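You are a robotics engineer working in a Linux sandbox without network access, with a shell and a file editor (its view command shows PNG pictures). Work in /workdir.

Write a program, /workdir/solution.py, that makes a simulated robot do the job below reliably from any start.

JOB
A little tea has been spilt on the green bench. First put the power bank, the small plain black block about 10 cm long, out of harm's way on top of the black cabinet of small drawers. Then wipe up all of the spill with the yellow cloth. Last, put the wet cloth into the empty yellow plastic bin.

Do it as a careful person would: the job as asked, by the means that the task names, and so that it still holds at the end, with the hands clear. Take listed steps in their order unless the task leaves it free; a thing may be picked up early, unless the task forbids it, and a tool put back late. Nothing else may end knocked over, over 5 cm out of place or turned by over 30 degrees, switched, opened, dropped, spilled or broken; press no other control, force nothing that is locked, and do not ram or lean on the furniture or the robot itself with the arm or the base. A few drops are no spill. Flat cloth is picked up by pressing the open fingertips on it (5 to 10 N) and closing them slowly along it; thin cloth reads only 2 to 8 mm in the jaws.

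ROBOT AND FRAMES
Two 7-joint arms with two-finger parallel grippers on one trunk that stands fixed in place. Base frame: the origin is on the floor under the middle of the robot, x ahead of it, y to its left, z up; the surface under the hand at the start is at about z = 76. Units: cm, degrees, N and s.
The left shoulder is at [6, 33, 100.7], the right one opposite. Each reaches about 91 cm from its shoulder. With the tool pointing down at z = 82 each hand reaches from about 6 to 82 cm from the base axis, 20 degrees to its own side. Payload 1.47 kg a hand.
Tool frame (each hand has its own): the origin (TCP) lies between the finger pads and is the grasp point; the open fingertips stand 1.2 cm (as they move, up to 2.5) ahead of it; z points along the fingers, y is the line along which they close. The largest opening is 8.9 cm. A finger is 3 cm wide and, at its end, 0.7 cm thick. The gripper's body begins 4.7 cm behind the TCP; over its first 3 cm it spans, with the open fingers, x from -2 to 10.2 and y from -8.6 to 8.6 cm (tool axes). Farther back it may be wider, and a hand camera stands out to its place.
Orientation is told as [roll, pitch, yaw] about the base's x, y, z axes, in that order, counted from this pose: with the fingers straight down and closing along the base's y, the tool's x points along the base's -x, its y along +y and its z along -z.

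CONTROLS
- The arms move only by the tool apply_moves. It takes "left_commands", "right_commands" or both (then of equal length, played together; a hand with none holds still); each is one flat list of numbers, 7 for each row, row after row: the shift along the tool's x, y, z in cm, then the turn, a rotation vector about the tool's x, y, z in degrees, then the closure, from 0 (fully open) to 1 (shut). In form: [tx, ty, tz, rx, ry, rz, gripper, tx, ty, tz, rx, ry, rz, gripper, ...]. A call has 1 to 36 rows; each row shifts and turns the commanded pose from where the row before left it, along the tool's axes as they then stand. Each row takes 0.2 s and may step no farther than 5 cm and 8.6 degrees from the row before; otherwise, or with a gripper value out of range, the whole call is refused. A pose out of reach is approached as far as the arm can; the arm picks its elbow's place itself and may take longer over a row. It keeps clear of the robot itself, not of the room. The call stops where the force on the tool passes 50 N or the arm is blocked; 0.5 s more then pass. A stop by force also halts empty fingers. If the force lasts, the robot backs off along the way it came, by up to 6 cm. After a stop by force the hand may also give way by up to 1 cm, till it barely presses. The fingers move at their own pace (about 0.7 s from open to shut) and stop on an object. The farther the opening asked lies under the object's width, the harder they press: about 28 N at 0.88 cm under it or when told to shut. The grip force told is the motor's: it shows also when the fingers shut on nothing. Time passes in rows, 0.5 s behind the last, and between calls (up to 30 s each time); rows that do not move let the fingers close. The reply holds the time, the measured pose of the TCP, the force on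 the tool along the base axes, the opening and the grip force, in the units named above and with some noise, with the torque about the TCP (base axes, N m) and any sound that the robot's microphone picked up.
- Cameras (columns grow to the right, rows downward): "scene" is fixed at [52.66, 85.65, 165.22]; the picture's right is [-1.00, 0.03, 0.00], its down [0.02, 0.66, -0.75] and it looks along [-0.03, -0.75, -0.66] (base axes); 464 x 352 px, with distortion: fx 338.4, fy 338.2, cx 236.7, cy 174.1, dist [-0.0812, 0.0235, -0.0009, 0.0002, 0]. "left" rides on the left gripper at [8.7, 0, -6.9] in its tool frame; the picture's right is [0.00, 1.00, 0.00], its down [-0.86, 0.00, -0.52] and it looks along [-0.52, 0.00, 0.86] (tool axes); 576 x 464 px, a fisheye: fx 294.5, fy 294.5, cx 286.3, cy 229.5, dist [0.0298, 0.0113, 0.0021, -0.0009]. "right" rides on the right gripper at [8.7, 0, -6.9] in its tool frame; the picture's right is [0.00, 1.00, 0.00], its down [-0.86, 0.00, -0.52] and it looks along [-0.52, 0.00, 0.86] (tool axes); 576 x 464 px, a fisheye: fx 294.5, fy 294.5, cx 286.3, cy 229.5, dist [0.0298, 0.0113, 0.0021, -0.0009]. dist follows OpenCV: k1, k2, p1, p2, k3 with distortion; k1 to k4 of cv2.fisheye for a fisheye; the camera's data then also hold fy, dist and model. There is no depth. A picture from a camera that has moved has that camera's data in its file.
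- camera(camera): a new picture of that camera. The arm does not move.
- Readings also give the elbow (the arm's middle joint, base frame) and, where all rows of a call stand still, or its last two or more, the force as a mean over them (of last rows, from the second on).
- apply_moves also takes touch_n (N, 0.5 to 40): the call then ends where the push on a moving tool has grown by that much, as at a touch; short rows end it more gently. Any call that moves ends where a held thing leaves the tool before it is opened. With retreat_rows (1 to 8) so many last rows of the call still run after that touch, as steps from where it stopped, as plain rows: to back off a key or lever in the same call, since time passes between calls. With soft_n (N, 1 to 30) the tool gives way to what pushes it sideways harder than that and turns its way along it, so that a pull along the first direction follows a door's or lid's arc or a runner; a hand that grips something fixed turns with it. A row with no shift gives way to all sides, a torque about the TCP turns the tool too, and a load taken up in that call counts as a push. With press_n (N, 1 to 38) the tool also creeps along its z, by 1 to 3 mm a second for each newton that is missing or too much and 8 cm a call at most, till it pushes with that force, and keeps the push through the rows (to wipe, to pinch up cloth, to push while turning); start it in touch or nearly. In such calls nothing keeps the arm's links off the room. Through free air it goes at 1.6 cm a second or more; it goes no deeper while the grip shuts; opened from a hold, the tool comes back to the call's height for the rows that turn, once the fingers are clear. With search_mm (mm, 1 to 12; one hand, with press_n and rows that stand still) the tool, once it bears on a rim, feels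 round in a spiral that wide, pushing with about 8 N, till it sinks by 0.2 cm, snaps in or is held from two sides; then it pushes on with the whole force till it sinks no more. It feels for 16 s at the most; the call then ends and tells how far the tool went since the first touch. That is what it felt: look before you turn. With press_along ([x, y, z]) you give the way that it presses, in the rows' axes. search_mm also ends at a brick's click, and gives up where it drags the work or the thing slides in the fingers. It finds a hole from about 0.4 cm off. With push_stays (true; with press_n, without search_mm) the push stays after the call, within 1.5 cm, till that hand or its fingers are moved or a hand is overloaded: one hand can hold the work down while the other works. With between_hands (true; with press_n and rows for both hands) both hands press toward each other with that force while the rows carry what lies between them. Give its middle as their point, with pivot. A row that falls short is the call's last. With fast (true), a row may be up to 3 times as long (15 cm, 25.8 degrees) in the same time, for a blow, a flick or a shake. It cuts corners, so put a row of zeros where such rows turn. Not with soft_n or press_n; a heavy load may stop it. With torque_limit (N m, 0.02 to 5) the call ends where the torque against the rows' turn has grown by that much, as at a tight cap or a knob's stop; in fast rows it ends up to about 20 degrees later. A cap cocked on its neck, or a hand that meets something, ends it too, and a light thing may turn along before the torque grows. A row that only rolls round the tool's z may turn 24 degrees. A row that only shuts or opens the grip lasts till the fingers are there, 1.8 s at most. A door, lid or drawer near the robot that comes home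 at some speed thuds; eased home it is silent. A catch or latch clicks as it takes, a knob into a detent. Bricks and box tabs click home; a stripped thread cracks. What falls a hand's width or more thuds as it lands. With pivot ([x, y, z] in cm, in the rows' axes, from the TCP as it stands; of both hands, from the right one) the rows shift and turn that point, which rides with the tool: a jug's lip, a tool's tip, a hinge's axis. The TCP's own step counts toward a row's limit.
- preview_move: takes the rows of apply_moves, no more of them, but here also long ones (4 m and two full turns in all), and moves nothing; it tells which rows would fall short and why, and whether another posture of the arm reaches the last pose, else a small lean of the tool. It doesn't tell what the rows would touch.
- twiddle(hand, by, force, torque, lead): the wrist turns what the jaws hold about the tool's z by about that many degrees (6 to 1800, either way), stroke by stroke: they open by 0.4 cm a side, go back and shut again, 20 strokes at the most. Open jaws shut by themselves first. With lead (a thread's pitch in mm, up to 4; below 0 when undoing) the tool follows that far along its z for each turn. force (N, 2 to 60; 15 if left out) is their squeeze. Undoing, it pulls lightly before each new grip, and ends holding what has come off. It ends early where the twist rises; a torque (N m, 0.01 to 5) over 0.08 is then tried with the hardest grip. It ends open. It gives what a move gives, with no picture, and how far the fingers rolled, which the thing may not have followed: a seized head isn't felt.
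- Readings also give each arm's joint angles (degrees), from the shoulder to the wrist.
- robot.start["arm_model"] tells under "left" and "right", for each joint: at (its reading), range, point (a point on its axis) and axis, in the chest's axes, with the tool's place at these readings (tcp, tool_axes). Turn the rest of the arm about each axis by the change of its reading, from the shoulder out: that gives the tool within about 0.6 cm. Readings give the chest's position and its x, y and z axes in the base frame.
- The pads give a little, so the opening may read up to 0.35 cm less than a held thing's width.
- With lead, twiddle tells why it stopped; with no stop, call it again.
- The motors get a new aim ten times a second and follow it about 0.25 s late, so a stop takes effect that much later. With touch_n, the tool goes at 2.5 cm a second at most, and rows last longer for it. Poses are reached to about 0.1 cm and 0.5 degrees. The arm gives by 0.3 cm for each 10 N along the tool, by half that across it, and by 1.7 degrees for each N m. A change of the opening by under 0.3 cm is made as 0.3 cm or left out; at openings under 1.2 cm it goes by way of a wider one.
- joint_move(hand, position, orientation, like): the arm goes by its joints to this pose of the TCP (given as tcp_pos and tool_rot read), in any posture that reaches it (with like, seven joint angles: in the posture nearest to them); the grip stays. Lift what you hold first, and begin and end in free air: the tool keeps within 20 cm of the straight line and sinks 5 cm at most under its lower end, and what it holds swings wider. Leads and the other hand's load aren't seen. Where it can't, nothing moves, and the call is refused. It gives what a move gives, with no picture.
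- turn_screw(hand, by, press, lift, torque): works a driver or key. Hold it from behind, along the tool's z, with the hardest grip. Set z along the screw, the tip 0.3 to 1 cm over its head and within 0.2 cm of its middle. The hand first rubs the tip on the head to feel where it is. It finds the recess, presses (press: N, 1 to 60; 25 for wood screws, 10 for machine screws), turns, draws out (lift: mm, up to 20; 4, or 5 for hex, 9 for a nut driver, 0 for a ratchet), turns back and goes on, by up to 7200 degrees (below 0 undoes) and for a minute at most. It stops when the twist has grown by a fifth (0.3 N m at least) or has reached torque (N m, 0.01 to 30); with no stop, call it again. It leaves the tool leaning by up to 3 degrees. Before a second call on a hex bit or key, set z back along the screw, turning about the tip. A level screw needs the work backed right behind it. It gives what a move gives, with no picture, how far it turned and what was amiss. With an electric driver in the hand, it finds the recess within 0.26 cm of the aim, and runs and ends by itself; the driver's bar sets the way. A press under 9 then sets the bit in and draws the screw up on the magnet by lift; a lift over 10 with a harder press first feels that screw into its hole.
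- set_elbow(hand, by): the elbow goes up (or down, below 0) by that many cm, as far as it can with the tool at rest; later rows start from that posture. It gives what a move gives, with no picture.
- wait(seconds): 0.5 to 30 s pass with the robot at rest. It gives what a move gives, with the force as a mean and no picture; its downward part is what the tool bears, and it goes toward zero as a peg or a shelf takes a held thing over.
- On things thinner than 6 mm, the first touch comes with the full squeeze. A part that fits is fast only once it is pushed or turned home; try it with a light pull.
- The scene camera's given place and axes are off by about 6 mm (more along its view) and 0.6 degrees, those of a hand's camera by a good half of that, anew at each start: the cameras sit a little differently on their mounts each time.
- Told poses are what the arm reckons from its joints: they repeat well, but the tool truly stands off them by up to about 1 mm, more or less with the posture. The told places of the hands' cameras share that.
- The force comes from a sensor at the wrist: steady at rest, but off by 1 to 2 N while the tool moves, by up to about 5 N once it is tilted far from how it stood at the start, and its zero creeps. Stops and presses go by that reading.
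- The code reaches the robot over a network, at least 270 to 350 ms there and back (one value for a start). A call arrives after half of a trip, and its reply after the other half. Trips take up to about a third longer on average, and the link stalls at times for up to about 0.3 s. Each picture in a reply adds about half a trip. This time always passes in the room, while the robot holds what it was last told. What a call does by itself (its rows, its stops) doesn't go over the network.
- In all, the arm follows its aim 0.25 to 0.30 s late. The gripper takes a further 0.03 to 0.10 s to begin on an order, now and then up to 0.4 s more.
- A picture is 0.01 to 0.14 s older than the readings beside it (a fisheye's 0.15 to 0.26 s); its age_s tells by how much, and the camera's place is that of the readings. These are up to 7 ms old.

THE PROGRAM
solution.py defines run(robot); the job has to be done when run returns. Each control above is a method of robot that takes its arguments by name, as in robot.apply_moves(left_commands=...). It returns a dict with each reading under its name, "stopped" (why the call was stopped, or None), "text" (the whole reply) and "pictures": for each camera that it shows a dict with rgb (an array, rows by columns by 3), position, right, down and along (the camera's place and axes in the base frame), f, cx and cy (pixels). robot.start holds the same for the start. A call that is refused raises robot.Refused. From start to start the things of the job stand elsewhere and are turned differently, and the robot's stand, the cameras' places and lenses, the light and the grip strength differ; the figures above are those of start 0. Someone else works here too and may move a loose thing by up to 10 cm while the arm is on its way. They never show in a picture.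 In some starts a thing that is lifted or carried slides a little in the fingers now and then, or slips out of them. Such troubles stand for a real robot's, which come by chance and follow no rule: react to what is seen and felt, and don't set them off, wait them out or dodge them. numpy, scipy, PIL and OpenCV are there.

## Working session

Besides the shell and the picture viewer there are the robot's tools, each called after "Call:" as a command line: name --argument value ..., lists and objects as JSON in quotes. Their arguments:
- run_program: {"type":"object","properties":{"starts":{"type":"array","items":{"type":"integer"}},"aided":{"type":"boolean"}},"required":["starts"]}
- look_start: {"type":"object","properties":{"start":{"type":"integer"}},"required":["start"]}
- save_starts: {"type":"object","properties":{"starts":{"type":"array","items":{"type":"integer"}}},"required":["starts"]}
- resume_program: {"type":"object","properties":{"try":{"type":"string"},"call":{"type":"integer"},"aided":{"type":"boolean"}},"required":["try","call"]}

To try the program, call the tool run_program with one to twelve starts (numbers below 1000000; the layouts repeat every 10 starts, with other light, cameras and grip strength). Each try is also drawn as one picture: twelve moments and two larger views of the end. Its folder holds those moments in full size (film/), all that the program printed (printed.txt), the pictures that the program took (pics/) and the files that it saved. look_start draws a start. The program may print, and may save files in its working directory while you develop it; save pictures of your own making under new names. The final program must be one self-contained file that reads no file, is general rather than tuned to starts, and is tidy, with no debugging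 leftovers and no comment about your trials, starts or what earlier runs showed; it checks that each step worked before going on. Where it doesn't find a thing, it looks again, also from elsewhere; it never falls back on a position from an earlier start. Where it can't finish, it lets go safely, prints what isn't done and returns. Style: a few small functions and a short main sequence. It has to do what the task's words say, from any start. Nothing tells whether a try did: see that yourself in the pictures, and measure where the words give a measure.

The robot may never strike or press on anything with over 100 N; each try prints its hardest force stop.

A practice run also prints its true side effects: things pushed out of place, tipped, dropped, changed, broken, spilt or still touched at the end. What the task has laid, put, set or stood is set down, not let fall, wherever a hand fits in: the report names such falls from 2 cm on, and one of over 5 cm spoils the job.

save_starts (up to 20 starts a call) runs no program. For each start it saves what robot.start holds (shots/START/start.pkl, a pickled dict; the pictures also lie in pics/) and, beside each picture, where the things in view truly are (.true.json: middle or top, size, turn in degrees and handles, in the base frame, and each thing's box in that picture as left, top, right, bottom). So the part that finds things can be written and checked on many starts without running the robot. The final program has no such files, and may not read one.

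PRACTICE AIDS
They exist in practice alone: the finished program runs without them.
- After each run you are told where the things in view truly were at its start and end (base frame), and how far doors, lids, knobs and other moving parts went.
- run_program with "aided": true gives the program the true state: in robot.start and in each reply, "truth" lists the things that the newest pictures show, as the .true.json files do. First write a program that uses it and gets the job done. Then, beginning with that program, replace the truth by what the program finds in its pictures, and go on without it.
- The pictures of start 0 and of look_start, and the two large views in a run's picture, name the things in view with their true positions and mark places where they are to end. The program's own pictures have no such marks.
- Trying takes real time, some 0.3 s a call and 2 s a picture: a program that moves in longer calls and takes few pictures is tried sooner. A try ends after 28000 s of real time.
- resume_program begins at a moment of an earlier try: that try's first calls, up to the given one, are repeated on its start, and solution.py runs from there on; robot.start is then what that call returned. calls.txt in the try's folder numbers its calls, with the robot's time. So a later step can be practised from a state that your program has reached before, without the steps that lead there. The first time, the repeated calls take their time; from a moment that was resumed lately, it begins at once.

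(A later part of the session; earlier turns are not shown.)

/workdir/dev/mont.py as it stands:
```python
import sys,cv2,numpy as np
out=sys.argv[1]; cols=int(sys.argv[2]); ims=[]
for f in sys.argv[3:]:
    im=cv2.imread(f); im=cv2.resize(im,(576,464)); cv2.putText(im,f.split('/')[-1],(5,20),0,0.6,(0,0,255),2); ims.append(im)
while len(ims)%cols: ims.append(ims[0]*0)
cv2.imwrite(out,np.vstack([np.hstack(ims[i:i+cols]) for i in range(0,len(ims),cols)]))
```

```bash
cd /workdir && echo "== 22" && grep -v "find_bin\|fit_bin\|find_cloth" runs/018_start22/trace.txt | cut -c1-200 | sed -n 3,78p
```

```text
== 22
3 camera left 
   find_cabinet  -> Box(83.69 -1.81 89.5 )
   find_bank  -> Box(47.65 18.67 90.0 )
   find_spill  -> map(25.32 cm2 at [34.5 15.1])
   find_bank  -> None
   find_bank  -> Box(48.73 19.05 90.0 )
   best ["reach the cabinet's top"] -> Pose(83.01 -0.67 108.82 164.5 52.0)
4 t17 l n4  [50.0, 17.97, 118.05] [-0.1, 34.9, 179.7] o 7.81 F [-1.3, -0.2, -0.4] j [2, -26, 16, 120, -4, 52, 21]  
5 t19 l n3  [50.0, 17.99, 117.94] [-0.1, 34.9, -179.8] o 7.81 F [-1.4, 0.1, 0.2] j [2, -26, 16, 120, -5, 52, 22]  
6 camera left 
   find_bank  -> Box(48.69 18.84 88.4 )
   best ['take the power bank'] -> Pose(48.69 18.84 78.96 268.4 0.0)
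7 t25 l n20  [48.79, 18.8, 86.98] [-0.1, -0.2, -91.6] o 7.81 F [0.3, 0.0, -0.6] j [-11, 4, 30, 129, -2, 46, 108]  
8 camera left 
   find_bank  -> Box(48.32 19.13 90.0 )
   best ['take the power bank'] -> Pose(48.32 19.13 78.96 270.0 0.0)
9 t27 l n3  [48.32, 19.11, 86.98] [0.4, 0.1, -90.1] o 7.81 F [0.0, -0.1, 0.1] j [-11, 3, 30, 130, -2, 46, 110]  
10 t29 l n4  [48.3, 19.1, 82.41] [0.1, -0.2, -90.1] o 7.81 F [0.4, 0.2, -0.2] j [-10, 9, 29, 132, -7, 38, 113]  
11 t32 l n9 {'touch_n': 6} [48.29, 19.19, 79.05] [-0.2, 0.2, -90.0] o 7.81 F [0.3, 0.0, -0.1] j [-9, 14, 26, 133, -11, 34, 116]  
12 camera left 
   find_bank  -> Box(55.91 22.51 90.0 )
trouble: the power bank is not between the fingers
13 t37 l n10 {'touch_n': 10} [48.36, 19.14, 86.95] [-0.2, 0.2, -90.0] o 7.81 F [0.1, 0.1, -0.5] j [-10, 3, 28, 130, -2, 46, 110]  
   best ["reach the cabinet's top"] -> Pose(83.01 -0.67 108.82 164.5 52.0)
14 t38 l n4  [48.35, 19.14, 86.94] [-0.2, 0.2, -90.0] o 7.81 F [0.0, 0.1, -0.5] j [-10, 3, 28, 130, -2, 46, 110]  
15 t43 l n20  [49.87, 18.08, 118.02] [0.0, 35.2, -179.7] o 7.81 F [-1.3, 0.7, 0.5] j [5, -27, 14, 120, -6, 52, 23]  
16 camera left 
   find_bank  -> Box(56.50 22.51 90.0 )
   best ['take the power bank'] -> Pose(56.50 22.51 78.96 270.0 0.0)
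17 t49 l n20  [56.47, 22.49, 86.92] [-0.1, -0.2, -90.2] o 7.81 F [0.2, 0.0, -0.4] j [-11, 16, 24, 114, -8, 50, 107]  
18 camera left 
   find_bank  -> Box(56.22 22.73 90.0 )
   best ['take the power bank'] -> Pose(56.22 22.73 78.96 270.0 0.0)
19 t51 l n3  [56.25, 22.68, 86.99] [0.4, 0.1, -89.7] o 7.81 F [0.0, 0.3, -0.2] j [-11, 15, 24, 115, -8, 49, 108]  
20 t53 l n4  [56.13, 22.75, 82.48] [-0.2, 0.2, -90.3] o 7.81 F [-0.2, 0.0, -0.2] j [-10, 20, 23, 117, -11, 44, 109]  
21 t56 l n10 {'touch_n': 6} [56.23, 22.77, 78.98] [-0.1, -0.2, -89.7] o 7.81 F [-0.4, 0.0, -0.2] j [-9, 24, 21, 118, -13, 39, 111]  
22 camera left 
   find_bank  -> Box(56.30 22.87 90.0 )
23 t60 l n7  [56.27, 22.79, 78.99] [-0.2, -0.2, -89.7] o 4.99 F [0.5, 0.3, -0.1] j [-9, 24, 21, 118, -13, 39, 111]  
24 t61 l n4  [56.26, 22.78, 78.99] [-0.2, -0.2, -89.7] o 4.99 F [-0.4, 0.7, 0.0] j [-9, 24, 21, 118, -13, 39, 111]  
   best ['lay the power bank down'] -> Pose(62.05 25.99 78.99 172.9 -0.2)
25 t64 l n6  [56.22, 22.71, 83.99] [-0.2, -0.2, -89.7] o 4.99 F [0.4, 0.1, -2.1] j [-10, 18, 22, 116, -9, 46, 108]  
26 t68 l n20  [61.71, 25.85, 83.94] [0.1, 0.2, 178.9] o 2.5 F [-0.4, 0.4, -0.2] j [-23, 30, 35, 104, -21, 52, 20] the held thing left the tool; the comman 
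trouble: the left hand did not get to [ 62.   26.   84.  172.9  -0.2]
27 t70 l n6 {'touch_n': 10} [61.74, 25.87, 87.0] [0.1, 0.3, 179.0] o 0.0 F [-0.2, 0.0, -0.5] j [-23, 27, 36, 102, -19, 55, 19]  
   best ["reach the cabinet's top"] -> Pose(83.01 -0.67 108.82 164.5 52.0)
28 t72 l n4  [61.74, 25.86, 86.99] [0.1, 0.3, 179.0] o 7.81 F [0.0, 0.1, -0.3] j [-23, 27, 36, 102, -19, 55, 19]  
29 t76 l n14  [49.99, 17.93, 118.01] [-0.3, 34.7, 179.7] o 7.81 F [-1.1, 0.7, 0.3] j [-22, -32, 34, 119, 12, 54, 8]  
30 camera left 
   find_bank  -> Box(61.34 25.35 191.8 )
   best ['take the power bank'] -> Pose(60.84 25.24 78.82 191.8 52.0)
31 t79 l n6  [57.53, 25.75, 113.55] [0.0, 35.1, 171.8] o 7.81 F [-1.2, 0.1, -0.4] j [-21, -19, 25, 120, 14, 41, -10]  
32 t81 l J [57.55, 25.74, 113.51] [-0.2, 35.1, 171.7] o 7.81 F [-1.0, -0.4, 0.2] j [7, -16, 0, 121, 0, 40, 0]  
33 t83 l J [60.85, 25.28, 86.77] [0.5, 52.1, -167.7] o 7.81 F [-2.4, 0.4, 0.5] j [49, 24, -26, 139, 41, -31, -4]  
34 camera left 
   find_bank  -> Box(60.91 25.17 190.3 )
   best ['take the power bank'] -> Pose(60.41 25.08 78.82 190.3 52.0)
35 t86 l n3  [60.4, 25.02, 86.9] [-0.2, 51.9, -170.1] o 7.81 F [-1.9, 0.7, 0.4] j [48, 22, -26, 141, 38, -31, -4]  
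36 t87 l n4  [60.33, 25.15, 82.22] [-0.2, 52.0, -169.6] o 7.81 F [-2.5, 0.6, 0.8] j [42, 31, -20, 140, 32, -37, 4]  
37 t90 l n9 {'touch_n': 6} [60.45, 25.08, 78.86] [-0.2, 52.0, -170.2] o 7.81 F [-2.1, 0.5, 0.3] j [38, 37, -18, 138, 28, -41, 8]  
38 camera left 
   find_bank  -> Box(60.93 25.10 191.1 )
39 t94 l n7  [60.49, 25.04, 78.9] [-0.3, 52.0, -170.2] o 4.99 F [-2.4, 0.4, 0.4] j [38, 37, -18, 138, 28, -41, 8]  
40 t95 l n4  [60.49, 25.06, 78.9] [-0.3, 52.0, -170.2] o 4.99 F [-2.1, 0.9, 1.2] j [38, 37, -18, 138, 28, -41, 8]  
41 t97 l n6  [60.46, 25.05, 83.91] [0.6, 52.1, -169.6] o 0.0 F [-2.2, 0.2, 1.2] j [42, 27, -21, 141, 32, -36, 2] the held thing left the tool; the comman 
trouble: the left hand has lost its load
42 t100 l n6 {'touch_n': 10} [60.48, 25.02, 87.02] [0.5, 52.1, -169.2] o 0.0 F [-2.6, 0.4, 0.5] j [47, 22, -25, 140, 39, -31, -4]  
   best ["reach the cabinet's top"] -> Pose(83.01 -0.67 108.82 164.5 52.0)
43 t102 l n4  [60.5, 25.03, 87.03] [-0.1, 51.9, -169.6] o 7.74 F [-2.3, 0.1, 0.2] j [48, 22, -25, 140, 40, -31, -5]  
44 t104 l J [57.44, 25.46, 113.53] [0.0, 35.3, 171.8] o 7.74 F [-1.3, -0.1, 0.0] j [8, -17, 0, 121, 0, 40, 0]  
45 t106 l n6  [54.06, 34.04, 117.97] [0.1, 35.0, 179.9] o 7.74 F [-1.6, 0.2, 0.0] j [4, -24, -4, 119, -1, 49, 0]  
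46 camera left 
   find_bank  -> Box(99.15 62.17 90.8 )
trouble: there is no room to take the power bank
47 t109 l n4 {'touch_n': 10} [54.06, 34.05, 119.02] [0.1, 35.0, 179.9] o 7.74 F [-1.6, 0.1, 0.1] j [4, -23, -4, 117, -1, 51, 0]  
   best ["reach the cabinet's top"] -> Pose(83.01 -0.67 108.82 164.5 52.0)
```

```bash
cd /workdir && for s in 20 25; do echo "== $s"; grep -n "spill_is_gone\|'wipe'\|find_spill" runs/018_start$s/trace.txt | head -8 | cut -c1-120; grep -B7 -m1 "spill_is_gone" runs/018_start$s/trace.txt | cut -c1-130; done; echo "== 26"; grep "find_spill\|find_bin\|find_cloth" runs/018_start26/trace.txt | head -12; echo "== 28"; head -16 runs/018_start28/trace.txt | cut -c1-130
```

```text
== 20
9:   find_spill  -> map(24.88 cm2 at [34.9 20. ])
97:   best ['wipe'] -> 14 x Pose(41.59 16.90 79.00 -255.0 0.0)
132:   spill_is_gone  -> False
133:   best ['wipe'] -> 14 x Pose(41.59 16.90 79.00 -255.0 0.0)
168:   spill_is_gone  -> False
169:   best ['wipe'] -> 14 x Pose(41.59 16.90 79.00 -255.0 0.0)
204:   spill_is_gone  -> False
205:   best ['wipe'] -> 14 x Pose(41.59 16.90 79.00 -255.0 0.0)
82 t205 r n2 {'press_n': 6} [30.22, 14.13, 78.91] [0.1, -0.2, 105.2] o 0.89 F [-0.4, 2.7, 5.0] j [-57, -59, 107, 109, 64, 66, 98] 
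83 t209 r n12 {'press_n': 6} [41.47, 16.67, 78.89] [0.4, 0.1, 105.2] o 0.89 F [-4.0, -2.0, 6.6] j [-80, -65, 111, 87, 62, 72, 96] 
84 t211 r n7  [41.61, 16.72, 86.62] [0.1, 0.7, 105.0] o 0.89 F [-0.6, -0.6, -0.1] j [-79, -60, 106, 84, 57, 79, 99]  
85 t213 r n8  [33.83, 23.7, 99.04] [0.0, -0.1, 104.9] o 0.89 F [-0.3, -0.4, -0.1] j [-78, -55, 103, 64, 53, 94, 115]  
86 camera right 
87 t216 r n5  [35.97, 15.98, 98.93] [0.0, -0.1, 104.9] o 0.89 F [-0.4, -0.6, 0.1] j [-68, -50, 95, 84, 49, 89, 104]  
88 camera right 
   spill_is_gone  -> False
== 25
9:   find_spill  -> map(23.48 cm2 at [39.9 19.6])
98:   best ['wipe'] -> 14 x Pose(46.54 16.54 79.00 -255.0 0.0)
133:   spill_is_gone  -> False
134:   best ['wipe'] -> 14 x Pose(46.54 16.54 79.00 -255.0 0.0)
169:   spill_is_gone  -> False
170:   best ['wipe'] -> 14 x Pose(46.54 16.54 79.00 -255.0 0.0)
205:   spill_is_gone  -> False
206:   best ['wipe'] -> 14 x Pose(46.54 16.54 79.00 -255.0 0.0)
82 t202 r n2 {'press_n': 6} [35.36, 13.81, 79.01] [0.0, 0.0, 105.0] o 0.92 F [0.1, 3.2, 5.7] j [39, 30, 20, 108, -14, 43, 142]  
83 t206 r n12 {'press_n': 6} [46.32, 16.41, 79.0] [0.5, 0.1, 105.3] o 0.92 F [-3.7, -0.4, 5.9] j [38, 45, 16, 81, -14, 55, 133]  
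84 t208 r n7  [46.48, 16.34, 86.66] [0.2, 0.2, 105.2] o 0.92 F [0.0, -0.4, -0.6] j [38, 39, 17, 78, -12, 63, 132]  
85 t210 r n8  [38.78, 23.42, 98.94] [-0.4, 0.0, 105.2] o 0.92 F [0.0, 0.0, -0.2] j [50, 40, 18, 57, -11, 83, 140]  
86 camera right 
87 t213 r n5  [40.96, 15.75, 99.04] [0.1, 0.2, 105.2] o 0.92 F [-0.1, 0.3, 0.1] j [41, 26, 17, 79, -8, 76, 134]  
88 camera right 
   spill_is_gone  -> False
== 26
   find_bin  -> Box(56.51 1.61 118.4 )
   find_cloth  -> Box(35.20 -6.80 90.0 [12.4 12.   0. ])
   find_spill  -> map(24.88 cm2 at [35.7 10.5])
   find_bin  -> Box(55.86 1.60 118.1 )
   find_cloth  -> Box(34.70 -7.60 90.0 [12.8 12.2  0. ])
   find_bin  -> Box(55.27 1.78 117.8 )
   find_cloth  -> None
   find_bin  -> None
   find_bin  -> None
   find_bin  -> None
   find_bin  -> None
   find_bin  -> Box(55.19 1.66 117.8 )
== 28
1 t5 r n19  [32.01, -46.03, 119.94] [-0.1, 0.0, -90.0] o 8.89 F [0.0, 0.0, 0.2] j [17, -34, -24, 104, -14, 107, -97]  
2 t13 l n36  [49.99, 18.04, 117.96] [0.1, 35.1, 179.9] o 8.89 F [0.1, 0.4, 0.2] j [10, -26, 10, 120, -9, 52, 25]  
3 camera left 
   find_cabinet  -> Box(83.57 -1.65 89.8 )
   fit_bin  -> None
   fit_bin  -> None
   find_bin  -> None
   find_bank  -> None
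   find_spill  -> map(24.88 cm2 at [34.9 15. ])
   fit_bin  -> Box(60.74 -14.44 269.4 )
   find_bin  -> Box(60.74 -14.44 269.4 )
   find_bank  -> None
   find_cloth  -> Box(34.90 -2.00 90.0 [12.8 12.2  0. ])
   fit_bin  -> Box(60.67 -14.65 270.0 )
   find_bin  -> Box(60.67 -14.65 270.0 )
   find_bank  -> Box(69.16 24.87 150.0 )
```

```bash
cd /workdir && grep -v "find_bin\|fit_bin\|find_cloth" runs/018_start28/trace.txt | sed -n 9,20p | cut -c1-130; grep -v "find_bin\|fit_bin" runs/018_start26/trace.txt | grep -B8 -m1 "no room" | cut -c1-150; ls runs/018_start26/pics | grep png | tr '\n' ' '; f=$(ls runs/018_start26/pics/*_right.png | sed -n 2p); g=$(ls runs/018_start28/pics/*_left.png | sed -n 3p); python3 dev/mont.py /tmp/m.png 2 $f $g; stat -c '%y %n' runs/017_start11/film.png runs/018_start2*/film.png runs/018_start20/solution.py
```

```text
   best ["reach the cabinet's top"] -> Pose(82.88 -1.51 108.82 164.8 52.0)
4 t18 l n4  [49.99, 18.03, 117.96] [0.1, 35.1, 179.9] o 7.8 F [-0.1, 0.3, 0.3] j [10, -26, 10, 120, -9, 52, 25]  
5 t20 l n8  [53.96, 34.03, 118.05] [0.1, 35.1, -179.7] o 7.8 F [-0.2, 0.2, -0.4] j [8, -24, -8, 120, -4, 49, 2]  
6 camera left 
   find_bank  -> Box(98.91 62.22 90.0 )
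trouble: there is no room to take the power bank
7 t23 l n4 {'touch_n': 10} [53.96, 34.06, 119.04] [0.1, 35.1, -179.7] o 7.8 F [0.1, 0.1, -0.4] j [8, -24, -8, 118, -4, 51, 2]  
   best ["reach the cabinet's top"] -> Pose(82.88 -1.51 108.82 164.8 52.0)
8 t27 l n17  [80.03, -0.77, 113.17] [-0.3, 51.7, 164.6] o 7.8 F [-0.1, 0.2, 0.1] j [23, 39, 4, 59, -20, 31, 22]  
9 camera left 
   outline_on_top  -> 0.44012383
   best ["reach the cabinet's top"] -> Pose(82.88 -1.51 108.82 164.8 52.0)
   find_cloth  -> Box(34.20 -6.60 90.0 [12.4 12.   0. ])
   best ['take the cloth'] -> Pose(34.20 -6.60 77.60 90.0 0.0)
52 t119 l n3  [34.18, -6.57, 85.55] [0.0, -0.1, 90.1] o 8.88 F [0.2, 0.0, 0.1] j [55, 11, -1, 122, 0, 46, -35]  
53 t121 l n4  [34.19, -6.6, 80.7] [-0.1, 0.3, 89.6] o 8.88 F [0.0, 0.1, 0.2] j [58, 16, -3, 124, 1, 38, -37]  
54 t124 l n18 {'touch_n': 4} [34.28, -6.65, 77.63] [0.0, 0.2, 90.1] o 8.88 F [-0.7, 0.9, 2.4] j [57, 20, -3, 124, 2, 34, -37] the force on the tool ch
55 t126 l n5 {'press_n': 7} [34.27, -6.65, 77.56] [-0.1, 0.3, 90.1] o 8.93 F [-0.2, 1.5, 6.4] j [57, 20, -3, 125, 2, 33, -37]  
56 t132 l n28 {'press_n': 7} [34.33, -6.81, 78.84] [0.0, 0.2, 90.2] o 0.87 F [0.4, -0.3, 6.7] j [57, 19, -2, 124, 1, 36, -36]  
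57 t134 l n8  [34.28, -6.68, 86.43] [0.0, 0.2, 90.3] o 0.87 F [-0.2, 0.0, -0.2] j [56, 10, -2, 121, 0, 47, -35]  
trouble: there is no room to wipe
000_left.png 000_right.png 000_scene.png 004_left.png 008_left.png 011_left.png 016_left.png 033_left.png 038_left.png 043_left.png 056_left.png 060_left.png 063_left.png 065_left.png 068_left.png 1970-01-01 00:00:00.000000000 +0000 runs/017_start11/film.png
1970-01-01 00:00:00.000000000 +0000 runs/018_start20/film.png
1970-01-01 00:00:00.000000000 +0000 runs/018_start22/film.png
1970-01-01 00:00:00.000000000 +0000 runs/018_start24/film.png
1970-01-01 00:00:00.000000000 +0000 runs/018_start25/film.png
1970-01-01 00:00:00.000000000 +0000 runs/018_start26/film.png
1970-01-01 00:00:00.000000000 +0000 runs/018_start28/film.png
1970-01-01 00:00:00.000000000 +0000 runs/018_start29/film.png
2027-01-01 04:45:21.897262359 +0000 runs/018_start20/solution.py
```

View /tmp/m.png

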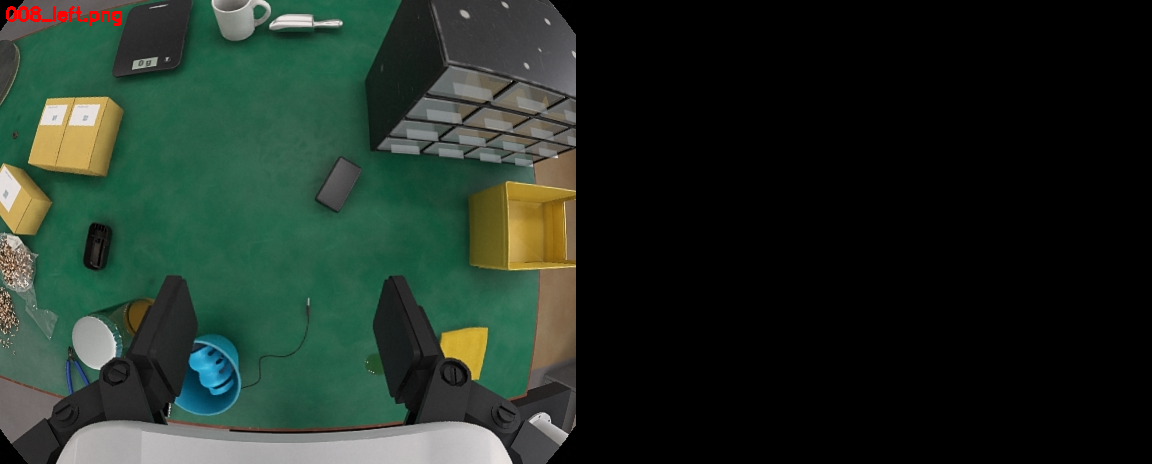

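```bash
cd /workdir; wc -l dev/main.py; sed -n 1,330p dev/main.py
```

```text
942 dev/main.py
"""Put the power bank on the drawer cabinet, wipe up the tea, and lay the cloth in the yellow bin.

Units are cm, degrees and N, in the robot's base frame. All seeing is done with the hand cameras:
each picture is laid out as a map of the bench plane, and boxes of known size are fitted to its colours.
The cabinet's top is in reach only for a hand that leans far forward, so the power bank is first laid
lengthwise on a free patch of bench, where it needs that, and then taken with the leaning hand.
"""
from collections import namedtuple
from contextlib import suppress
from functools import lru_cache, reduce
from itertools import product

import cv2
import numpy as np
from scipy.spatial.transform import Rotation

BENCH = 76.0
BANK_SIZE = (9.5, 5.0, 2.2)
BIN_SIZE = (23.5, 15.0, 12.5)
BIN_LIP = 6.5
CABINET_SIZE = (38.8, 14.8, 30.0)
CABINET_TOP = BENCH + CABINET_SIZE[2]
HANDLE_DEPTH = 1.5
CLUTTER_TOP = BENCH + 19.0

WIDE_OPEN = 8.9
BANK_OPENING = 7.8
SHUT = 0.12
ARM_LENGTH = 64.2

CELL = 0.2
ORIGIN = np.array([16.0, -50.0])
SHAPE = (450, 600)
GRID = np.moveaxis(np.indices(SHAPE), 0, -1) * CELL + ORIGIN

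Box = namedtuple("Box", "x y yaw size")
Pose = namedtuple("Pose", "x y z yaw pitch")
Plan = namedtuple("Plan", "score pose")


class Trouble(Exception):
    """A step did not go as planned."""


# ---------------------------------------------------------------- geometry

def heading(yaw):
    return np.array([np.cos(np.radians(yaw)), np.sin(np.radians(yaw))])


def wrap(angle, period=360):
    return (angle + period / 2) % period - period / 2


def apart(a, b):
    return np.hypot(a[0] - b[0], a[1] - b[1])


def raised(pose, by):
    return pose._replace(z=pose.z + by)


def stoops(pose):
    """Whether the hand leans far forward below the cabinet's top, so that its wrist is bent backward."""
    return pose.pitch > 37 and pose.z < CABINET_TOP + 1


def is_near(a, b, distance, angle):
    change = np.abs(np.subtract(a, b))
    return np.linalg.norm(change[:3]) < distance and change[3:].max() < angle


def tool_axes(yaw, pitch, roll=0.0):
    """The tool's axes as columns. The camera is on the side away from yaw; a positive pitch raises it."""
    return Rotation.from_euler("xyz", [roll, pitch, yaw], degrees=True).as_matrix() * [-1, 1, -1]


def to_base(pose, points):
    return points @ tool_axes(pose.yaw, pose.pitch).T + pose[:3]


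def tip_reach(opening):
    """How far the fingertips stand ahead of the TCP."""
    return np.sqrt(5.5 ** 2 - (opening / 2 - 0.9) ** 2) - 3.0


def block(*spans):
    """Points at most 1.5 cm apart that fill a block, given by its spans along x, y and z."""
    return np.array(list(product(*(np.linspace(a, b, int(abs(b - a) / 1.5) + 2) for a, b in spans))))


def finger_parts(opening):
    """The palm, the fingers and their links, as blocks in the tool frame."""
    half = opening / 2
    parts = [block((-2.5, 2.5), (-5.2, 5.2), (-9, -4.7))]
    for side in (-1, 1):
        parts.append(block((-1.6, 1.6), (side * half, side * (half + 1.4)), (-2.5, tip_reach(opening))))
        parts.append(block((-1, 1), (side * half, side * (5.2 + 0.4 * opening)), (-8, -3.4)))
    return parts


@lru_cache
def hand_points(opening):
    """The whole hand in the tool frame: fingers, housing, camera with its stalk, and the box opposite."""
    return np.vstack([*finger_parts(opening), block((-3.8, 3.8), (-5.2, 5.2), (-20, -10)),
                      block((3.8, 10.8), (-1.5, 1.5), (-12.5, -6.7)), block((-6, -3.3), (-1.6, 1.6), (-12.3, -8))])


HELD_CLOTH = block((-6, 6), (-3.6, 3.6), (2, 5.5))
NO_LOAD = np.empty((0, 3))


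def corners(box, grow=0.0):
    along, across = heading(box.yaw) * (box.size[0] / 2 + grow), heading(box.yaw + 90) * (box.size[1] / 2 + grow)
    return np.array([[*(box[:2] + a * along + b * across), BENCH + c * box.size[2]]
                     for a, b, c in product((-1, 1), (-1, 1), (0, 1))])


def in_frame_of(box, points):
    return (points[..., :2] - box[:2]) @ np.array([heading(box.yaw), heading(box.yaw + 90)]).T


def box_distance(box, points):
    """Each point's distance from a box that stands on the bench; below 0 inside it."""
    beyond = np.column_stack([np.abs(in_frame_of(box, points)), points[:, 2] - BENCH]) - np.multiply(box.size, [.5, .5, 1])
    return np.linalg.norm(np.maximum(beyond, 0), axis=1) + np.minimum(beyond.max(1), 0)


def bin_walls(box, thickness=0.7):
    """The bin's four walls; its yaw points to the low front."""
    length, width, height = box.size
    sides = ((0, length, width, BIN_LIP), (90, width, length, height), (180, length, width, height), (270, width, length, height))
    return [Box(*(box[:2] + heading(box.yaw + turn) * (depth - thickness) / 2), box.yaw + turn, (thickness, span, top))
            for turn, depth, span, top in sides]


# ---------------------------------------------------------------- maps of the bench plane

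def distance_to(mask):
    return cv2.distanceTransform(np.uint8(~mask), cv2.DIST_L2, 5) * CELL


def value_at(chart, points):
    cells = np.clip(np.int32((points[..., :2] - ORIGIN) / CELL + 0.5), 0, np.subtract(SHAPE, 1))
    return chart[cells[..., 0], cells[..., 1]]


def without_lines(mask, width):
    size = int(width / CELL) | 1
    return cv2.morphologyEx(np.uint8(mask), cv2.MORPH_OPEN, np.ones((size, size), np.uint8)).view(bool)


def blobs(mask, least_area):
    """The connected patches of a map that cover at least that many square cm, the largest first."""
    _, labels, stats, _ = cv2.connectedComponentsWithStats(np.uint8(mask))
    areas = stats[:, cv2.CC_STAT_AREA] * CELL ** 2
    return [labels == i for i in np.argsort(-areas) if i and areas[i] >= least_area]


def outline(mask):
    """The smallest flat box round a patch, with its longer side first."""
    (x, y), (length, width), yaw = cv2.minAreaRect(np.float32(GRID[mask]))
    return Box(x, y, yaw, (length, width, 0)) if length >= width else Box(x, y, yaw + 90, (width, length, 0))


def filled(points):
    """The map of the convex hull of points on the bench."""
    hull = cv2.convexHull(np.int32((points[:, :2] - ORIGIN)[:, ::-1] / CELL * 16))
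    return cv2.fillConvexPoly(np.zeros(SHAPE, np.uint8), hull, 1, shift=4).view(bool)


# ---------------------------------------------------------------- seeing

def to_pixels(picture, points):
    """Where a fisheye picture shows points of the base frame."""
    axes = np.array([picture["right"], picture["down"], picture["along"]])
    x, y, z = np.moveaxis((points - picture["position"]) @ axes.T, -1, 0)
    radius = np.hypot(x, y) + 1e-9
    angle = np.arctan2(radius, z)
    scale = angle * np.polyval([*picture["dist"][::-1], 1], angle ** 2) / radius
    return np.float32(np.stack([picture["f"] * x * scale + picture["cx"], picture["fy"] * y * scale + picture["cy"]], -1))


class View:
    """A hand camera's picture, laid out on the bench plane and sorted by colour."""

    def __init__(self, picture, own_parts):
        self.picture, self.eye = picture, np.array(picture["position"], float)
        blind = np.zeros(picture["rgb"].shape[:2], np.uint8)
        for part in own_parts:
            cv2.fillConvexPoly(blind, cv2.convexHull(np.int32(to_pixels(picture, part))), 1)
        lens = cv2.circle(np.zeros_like(blind), (int(picture["cx"]), int(picture["cy"])), int(1.1 * picture["f"]), 1, -1)
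        self.clear = np.float32(lens & ~cv2.dilate(blind, np.ones((19, 19), np.uint8)))
        flat = self.laid_out(np.dstack([cv2.GaussianBlur(np.float32(picture["rgb"]), (0, 0), 0.8), self.clear]))
        rgb, self.seen = flat[..., :3], np.pad(flat[10:-10, 10:-10, 3] > 0.99, 10)

        r, g, b = np.moveaxis(rgb / (rgb[..., 1:2] + 10), -1, 0)
        self.light, self.gold = rgb[..., 1], g - b
        self.green = self.seen & (g - r > 0.27) & (g - b > 0.04)
        self.yellow = self.seen & (g - b > 0.43) & (g - r < 0.1) & (g - r > -0.45)
        self.grey = self.seen & ~self.green & (r - b < 0.17) & (r - b > -0.36) & (g - b < 0.24)

        warm = ~self.green & (r - b > 0.2)
        olive = (g - b) - 0.36 * (g - r)
        olive -= np.median(olive[self.green]) if self.green.any() else 0
        self.olive = np.where(self.green & (distance_to(warm) > 1.2), olive, 0)
        surround = cv2.morphologyEx(self.light * self.seen, cv2.MORPH_CLOSE, np.ones((7, 7), np.uint8))
        self.cords = self.seen & (self.light < 0.9 * surround)
        top = sum(blobs(self.green, 100), np.zeros(SHAPE, bool))
        self.bench = filled(corners(outline(top))) if top.any() else top

    def laid_out(self, image, level=BENCH):
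        return cv2.remap(image, to_pixels(self.picture, np.dstack([GRID, np.full(SHAPE, level)])), None, cv2.INTER_LINEAR)

    def edges(self, level):
        """A map at that height of how sharply the brightness changes; 1 is a clear edge."""
        shade = cv2.GaussianBlur(np.log(np.float32(self.picture["rgb"]).mean(2) + 15), (0, 0), 1.3)
        slope = cv2.dilate(np.hypot(*np.gradient(shade)), np.ones((3, 3), np.uint8))
        return self.laid_out(np.minimum(slope / 0.06, 1) * self.clear, level)

    def shadow(self, box, grow=0.0):
        """The part of the bench that a box covers or hides from this camera."""
        points = corners(box, grow)
        stretch = (self.eye[2] - BENCH) / np.maximum(self.eye[2] - points[:, 2:], 1.0)
        return filled(self.eye[:2] + (points[:, :2] - self.eye[:2]) * stretch)

    def bin_shadow(self, box):
        return reduce(np.logical_or, map(self.shadow, bin_walls(box)), filled(corners(box)))


def weigh(pro, contra):
    return cv2.GaussianBlur(np.float32(pro) - np.float32(contra), (0, 0), 0.4 / CELL)


def refine(box, shadow, weights):
    """Shift and turn the box until its shadow covers the most weight."""
    def score(trial):
        return weights[shadow(trial)].sum()

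    moves = [np.multiply(m, [1, 1, 120 / box.size[0]]) for m in product((-1, 0, 1), repeat=3) if 0 < np.abs(m).sum() < 3]
    top, step = score(box), 2.0
    while step > 0.05:
        before = top
        for move in moves:
            trial = Box(*(box[:3] + move * step), box.size)
            value = score(trial)
            if value > top:
                box, top = trial, value
        if top == before:
            step /= 2
    return top, box


def fit_boxes(size, view, pro, contra):
    """A box of that size for each large patch of its colour (pro), the best fit first."""
    weights = weigh(pro, contra)
    nearer = 1 - min(size[2] / 2 / (view.eye[2] - BENCH), 0.25)
    fits = []
    for blob in blobs(pro, 0.4 * size[0] * size[1])[:6]:
        x, y = view.eye[:2] + (GRID[blob].mean(0) - view.eye[:2]) * nearer
        fits.append(max(refine(Box(x, y, yaw, size), view.shadow, weights) for yaw in (0, 45, 90, 135)))
    return [box for _, box in sorted(fits, reverse=True)]


def share(mask, region):
    return np.count_nonzero(mask & region) / max(np.count_nonzero(region), 1)


def find_cabinet(view):
    grey = view.grey & view.bench
    for box in fit_boxes(CABINET_SIZE, view, grey, view.green):
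        if share(grey, view.shadow(box) & view.bench) > 0.7 and share(view.seen, filled(corners(box))) > 0.9:
            return box
    return None


def fit_bin(view, guesses, least_seen=0.45):
    """The bin, fitted from the best of some guesses, if enough of it is in view."""
    weights = weigh(view.yellow, view.seen & ~view.yellow)
    _, box = max(refine(guess, view.bin_shadow, weights) for guess in guesses)
    shadow = view.bin_shadow(box)
    return box if share(view.seen, shadow) > least_seen and share(view.yellow, shadow & view.seen) > 0.8 else None


def find_bin(view):
    for rough in fit_boxes(BIN_SIZE, view, view.yellow, view.seen & ~view.yellow):
        box = fit_bin(view, [rough._replace(yaw=rough.yaw + turn) for turn in (0, 90, 180, 270)], least_seen=0.85)
        if box:
            return box
    return None


def find_bank(view, cabinet):
    """A plain, dark grey block of the right size with bare bench round it, seen from well above."""
    hidden = view.shadow(cabinet, grow=0.8)
    grey = without_lines(view.grey & view.bench & ~hidden, 1.0)
    for box in fit_boxes(BANK_SIZE, view, grey, view.green):
        shadow = view.shadow(box)
        ring = view.shadow(box, grow=2.0) & ~view.shadow(box, grow=0.7)
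        open_ring = ring & view.seen & ~hidden & ~view.yellow
        whole = share(view.seen, shadow) > 0.75 and share(grey, shadow & view.seen) > 0.75
        alone = share(view.green, open_ring) > 0.88 and share(view.green, ring) > 0.4
        if whole and alone and apart(box, view.eye) < view.eye[2] - BENCH:
            if 0.4 < np.median(view.light[shadow]) / np.median(view.light[ring & view.green]) < 1.3:
                return box
    return None


def outline_on_top(view, cabinet):
    """How clear the faintest side of the bank's outline is, where it fits best well inside the cabinet's top."""
    edges = view.edges(CABINET_TOP + BANK_SIZE[2])
    spots = GRID[filled(corners(cabinet, grow=-3.0))][::2, None, None]
    ends = np.array([[-1, -1], [-1, 1], [1, 1], [1, -1]]) * np.subtract(BANK_SIZE[:2], 0.6) / 2
    sides = np.linspace(ends, np.roll(ends, 1, 0), 10)[1:-1]
    return max(value_at(edges, spots + sides @ [heading(yaw), heading(yaw + 90)]).mean(1).min(1).max() for yaw in range(0, 180, 3))


def folds_in_bin(view, bin_box):
    """The area of the edges that show on the bin's floor, which is smooth when empty."""
    walls = reduce(np.logical_or, (view.shadow(wall, grow=1.5) for wall in bin_walls(bin_box)))
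    return np.count_nonzero((view.edges(BENCH) > 0.7) & filled(corners(bin_box)) & ~walls) * CELL ** 2


def find_cloth(view, bin_box):
    """The largest patch of deep yellow outside the bin, with nothing but bench round it."""
    hidden = view.shadow(bin_box, grow=1.0)
    for blob in blobs(without_lines(view.yellow & view.bench & ~hidden, 0.6), 15):
        ring = (np.abs(distance_to(blob) - 1.8) < 0.8) & view.bench & ~hidden
        box = outline(blob)
        if box.size[0] < 18 and np.median(view.gold[blob]) > 0.52 and share(view.green, ring) > 0.8:
```

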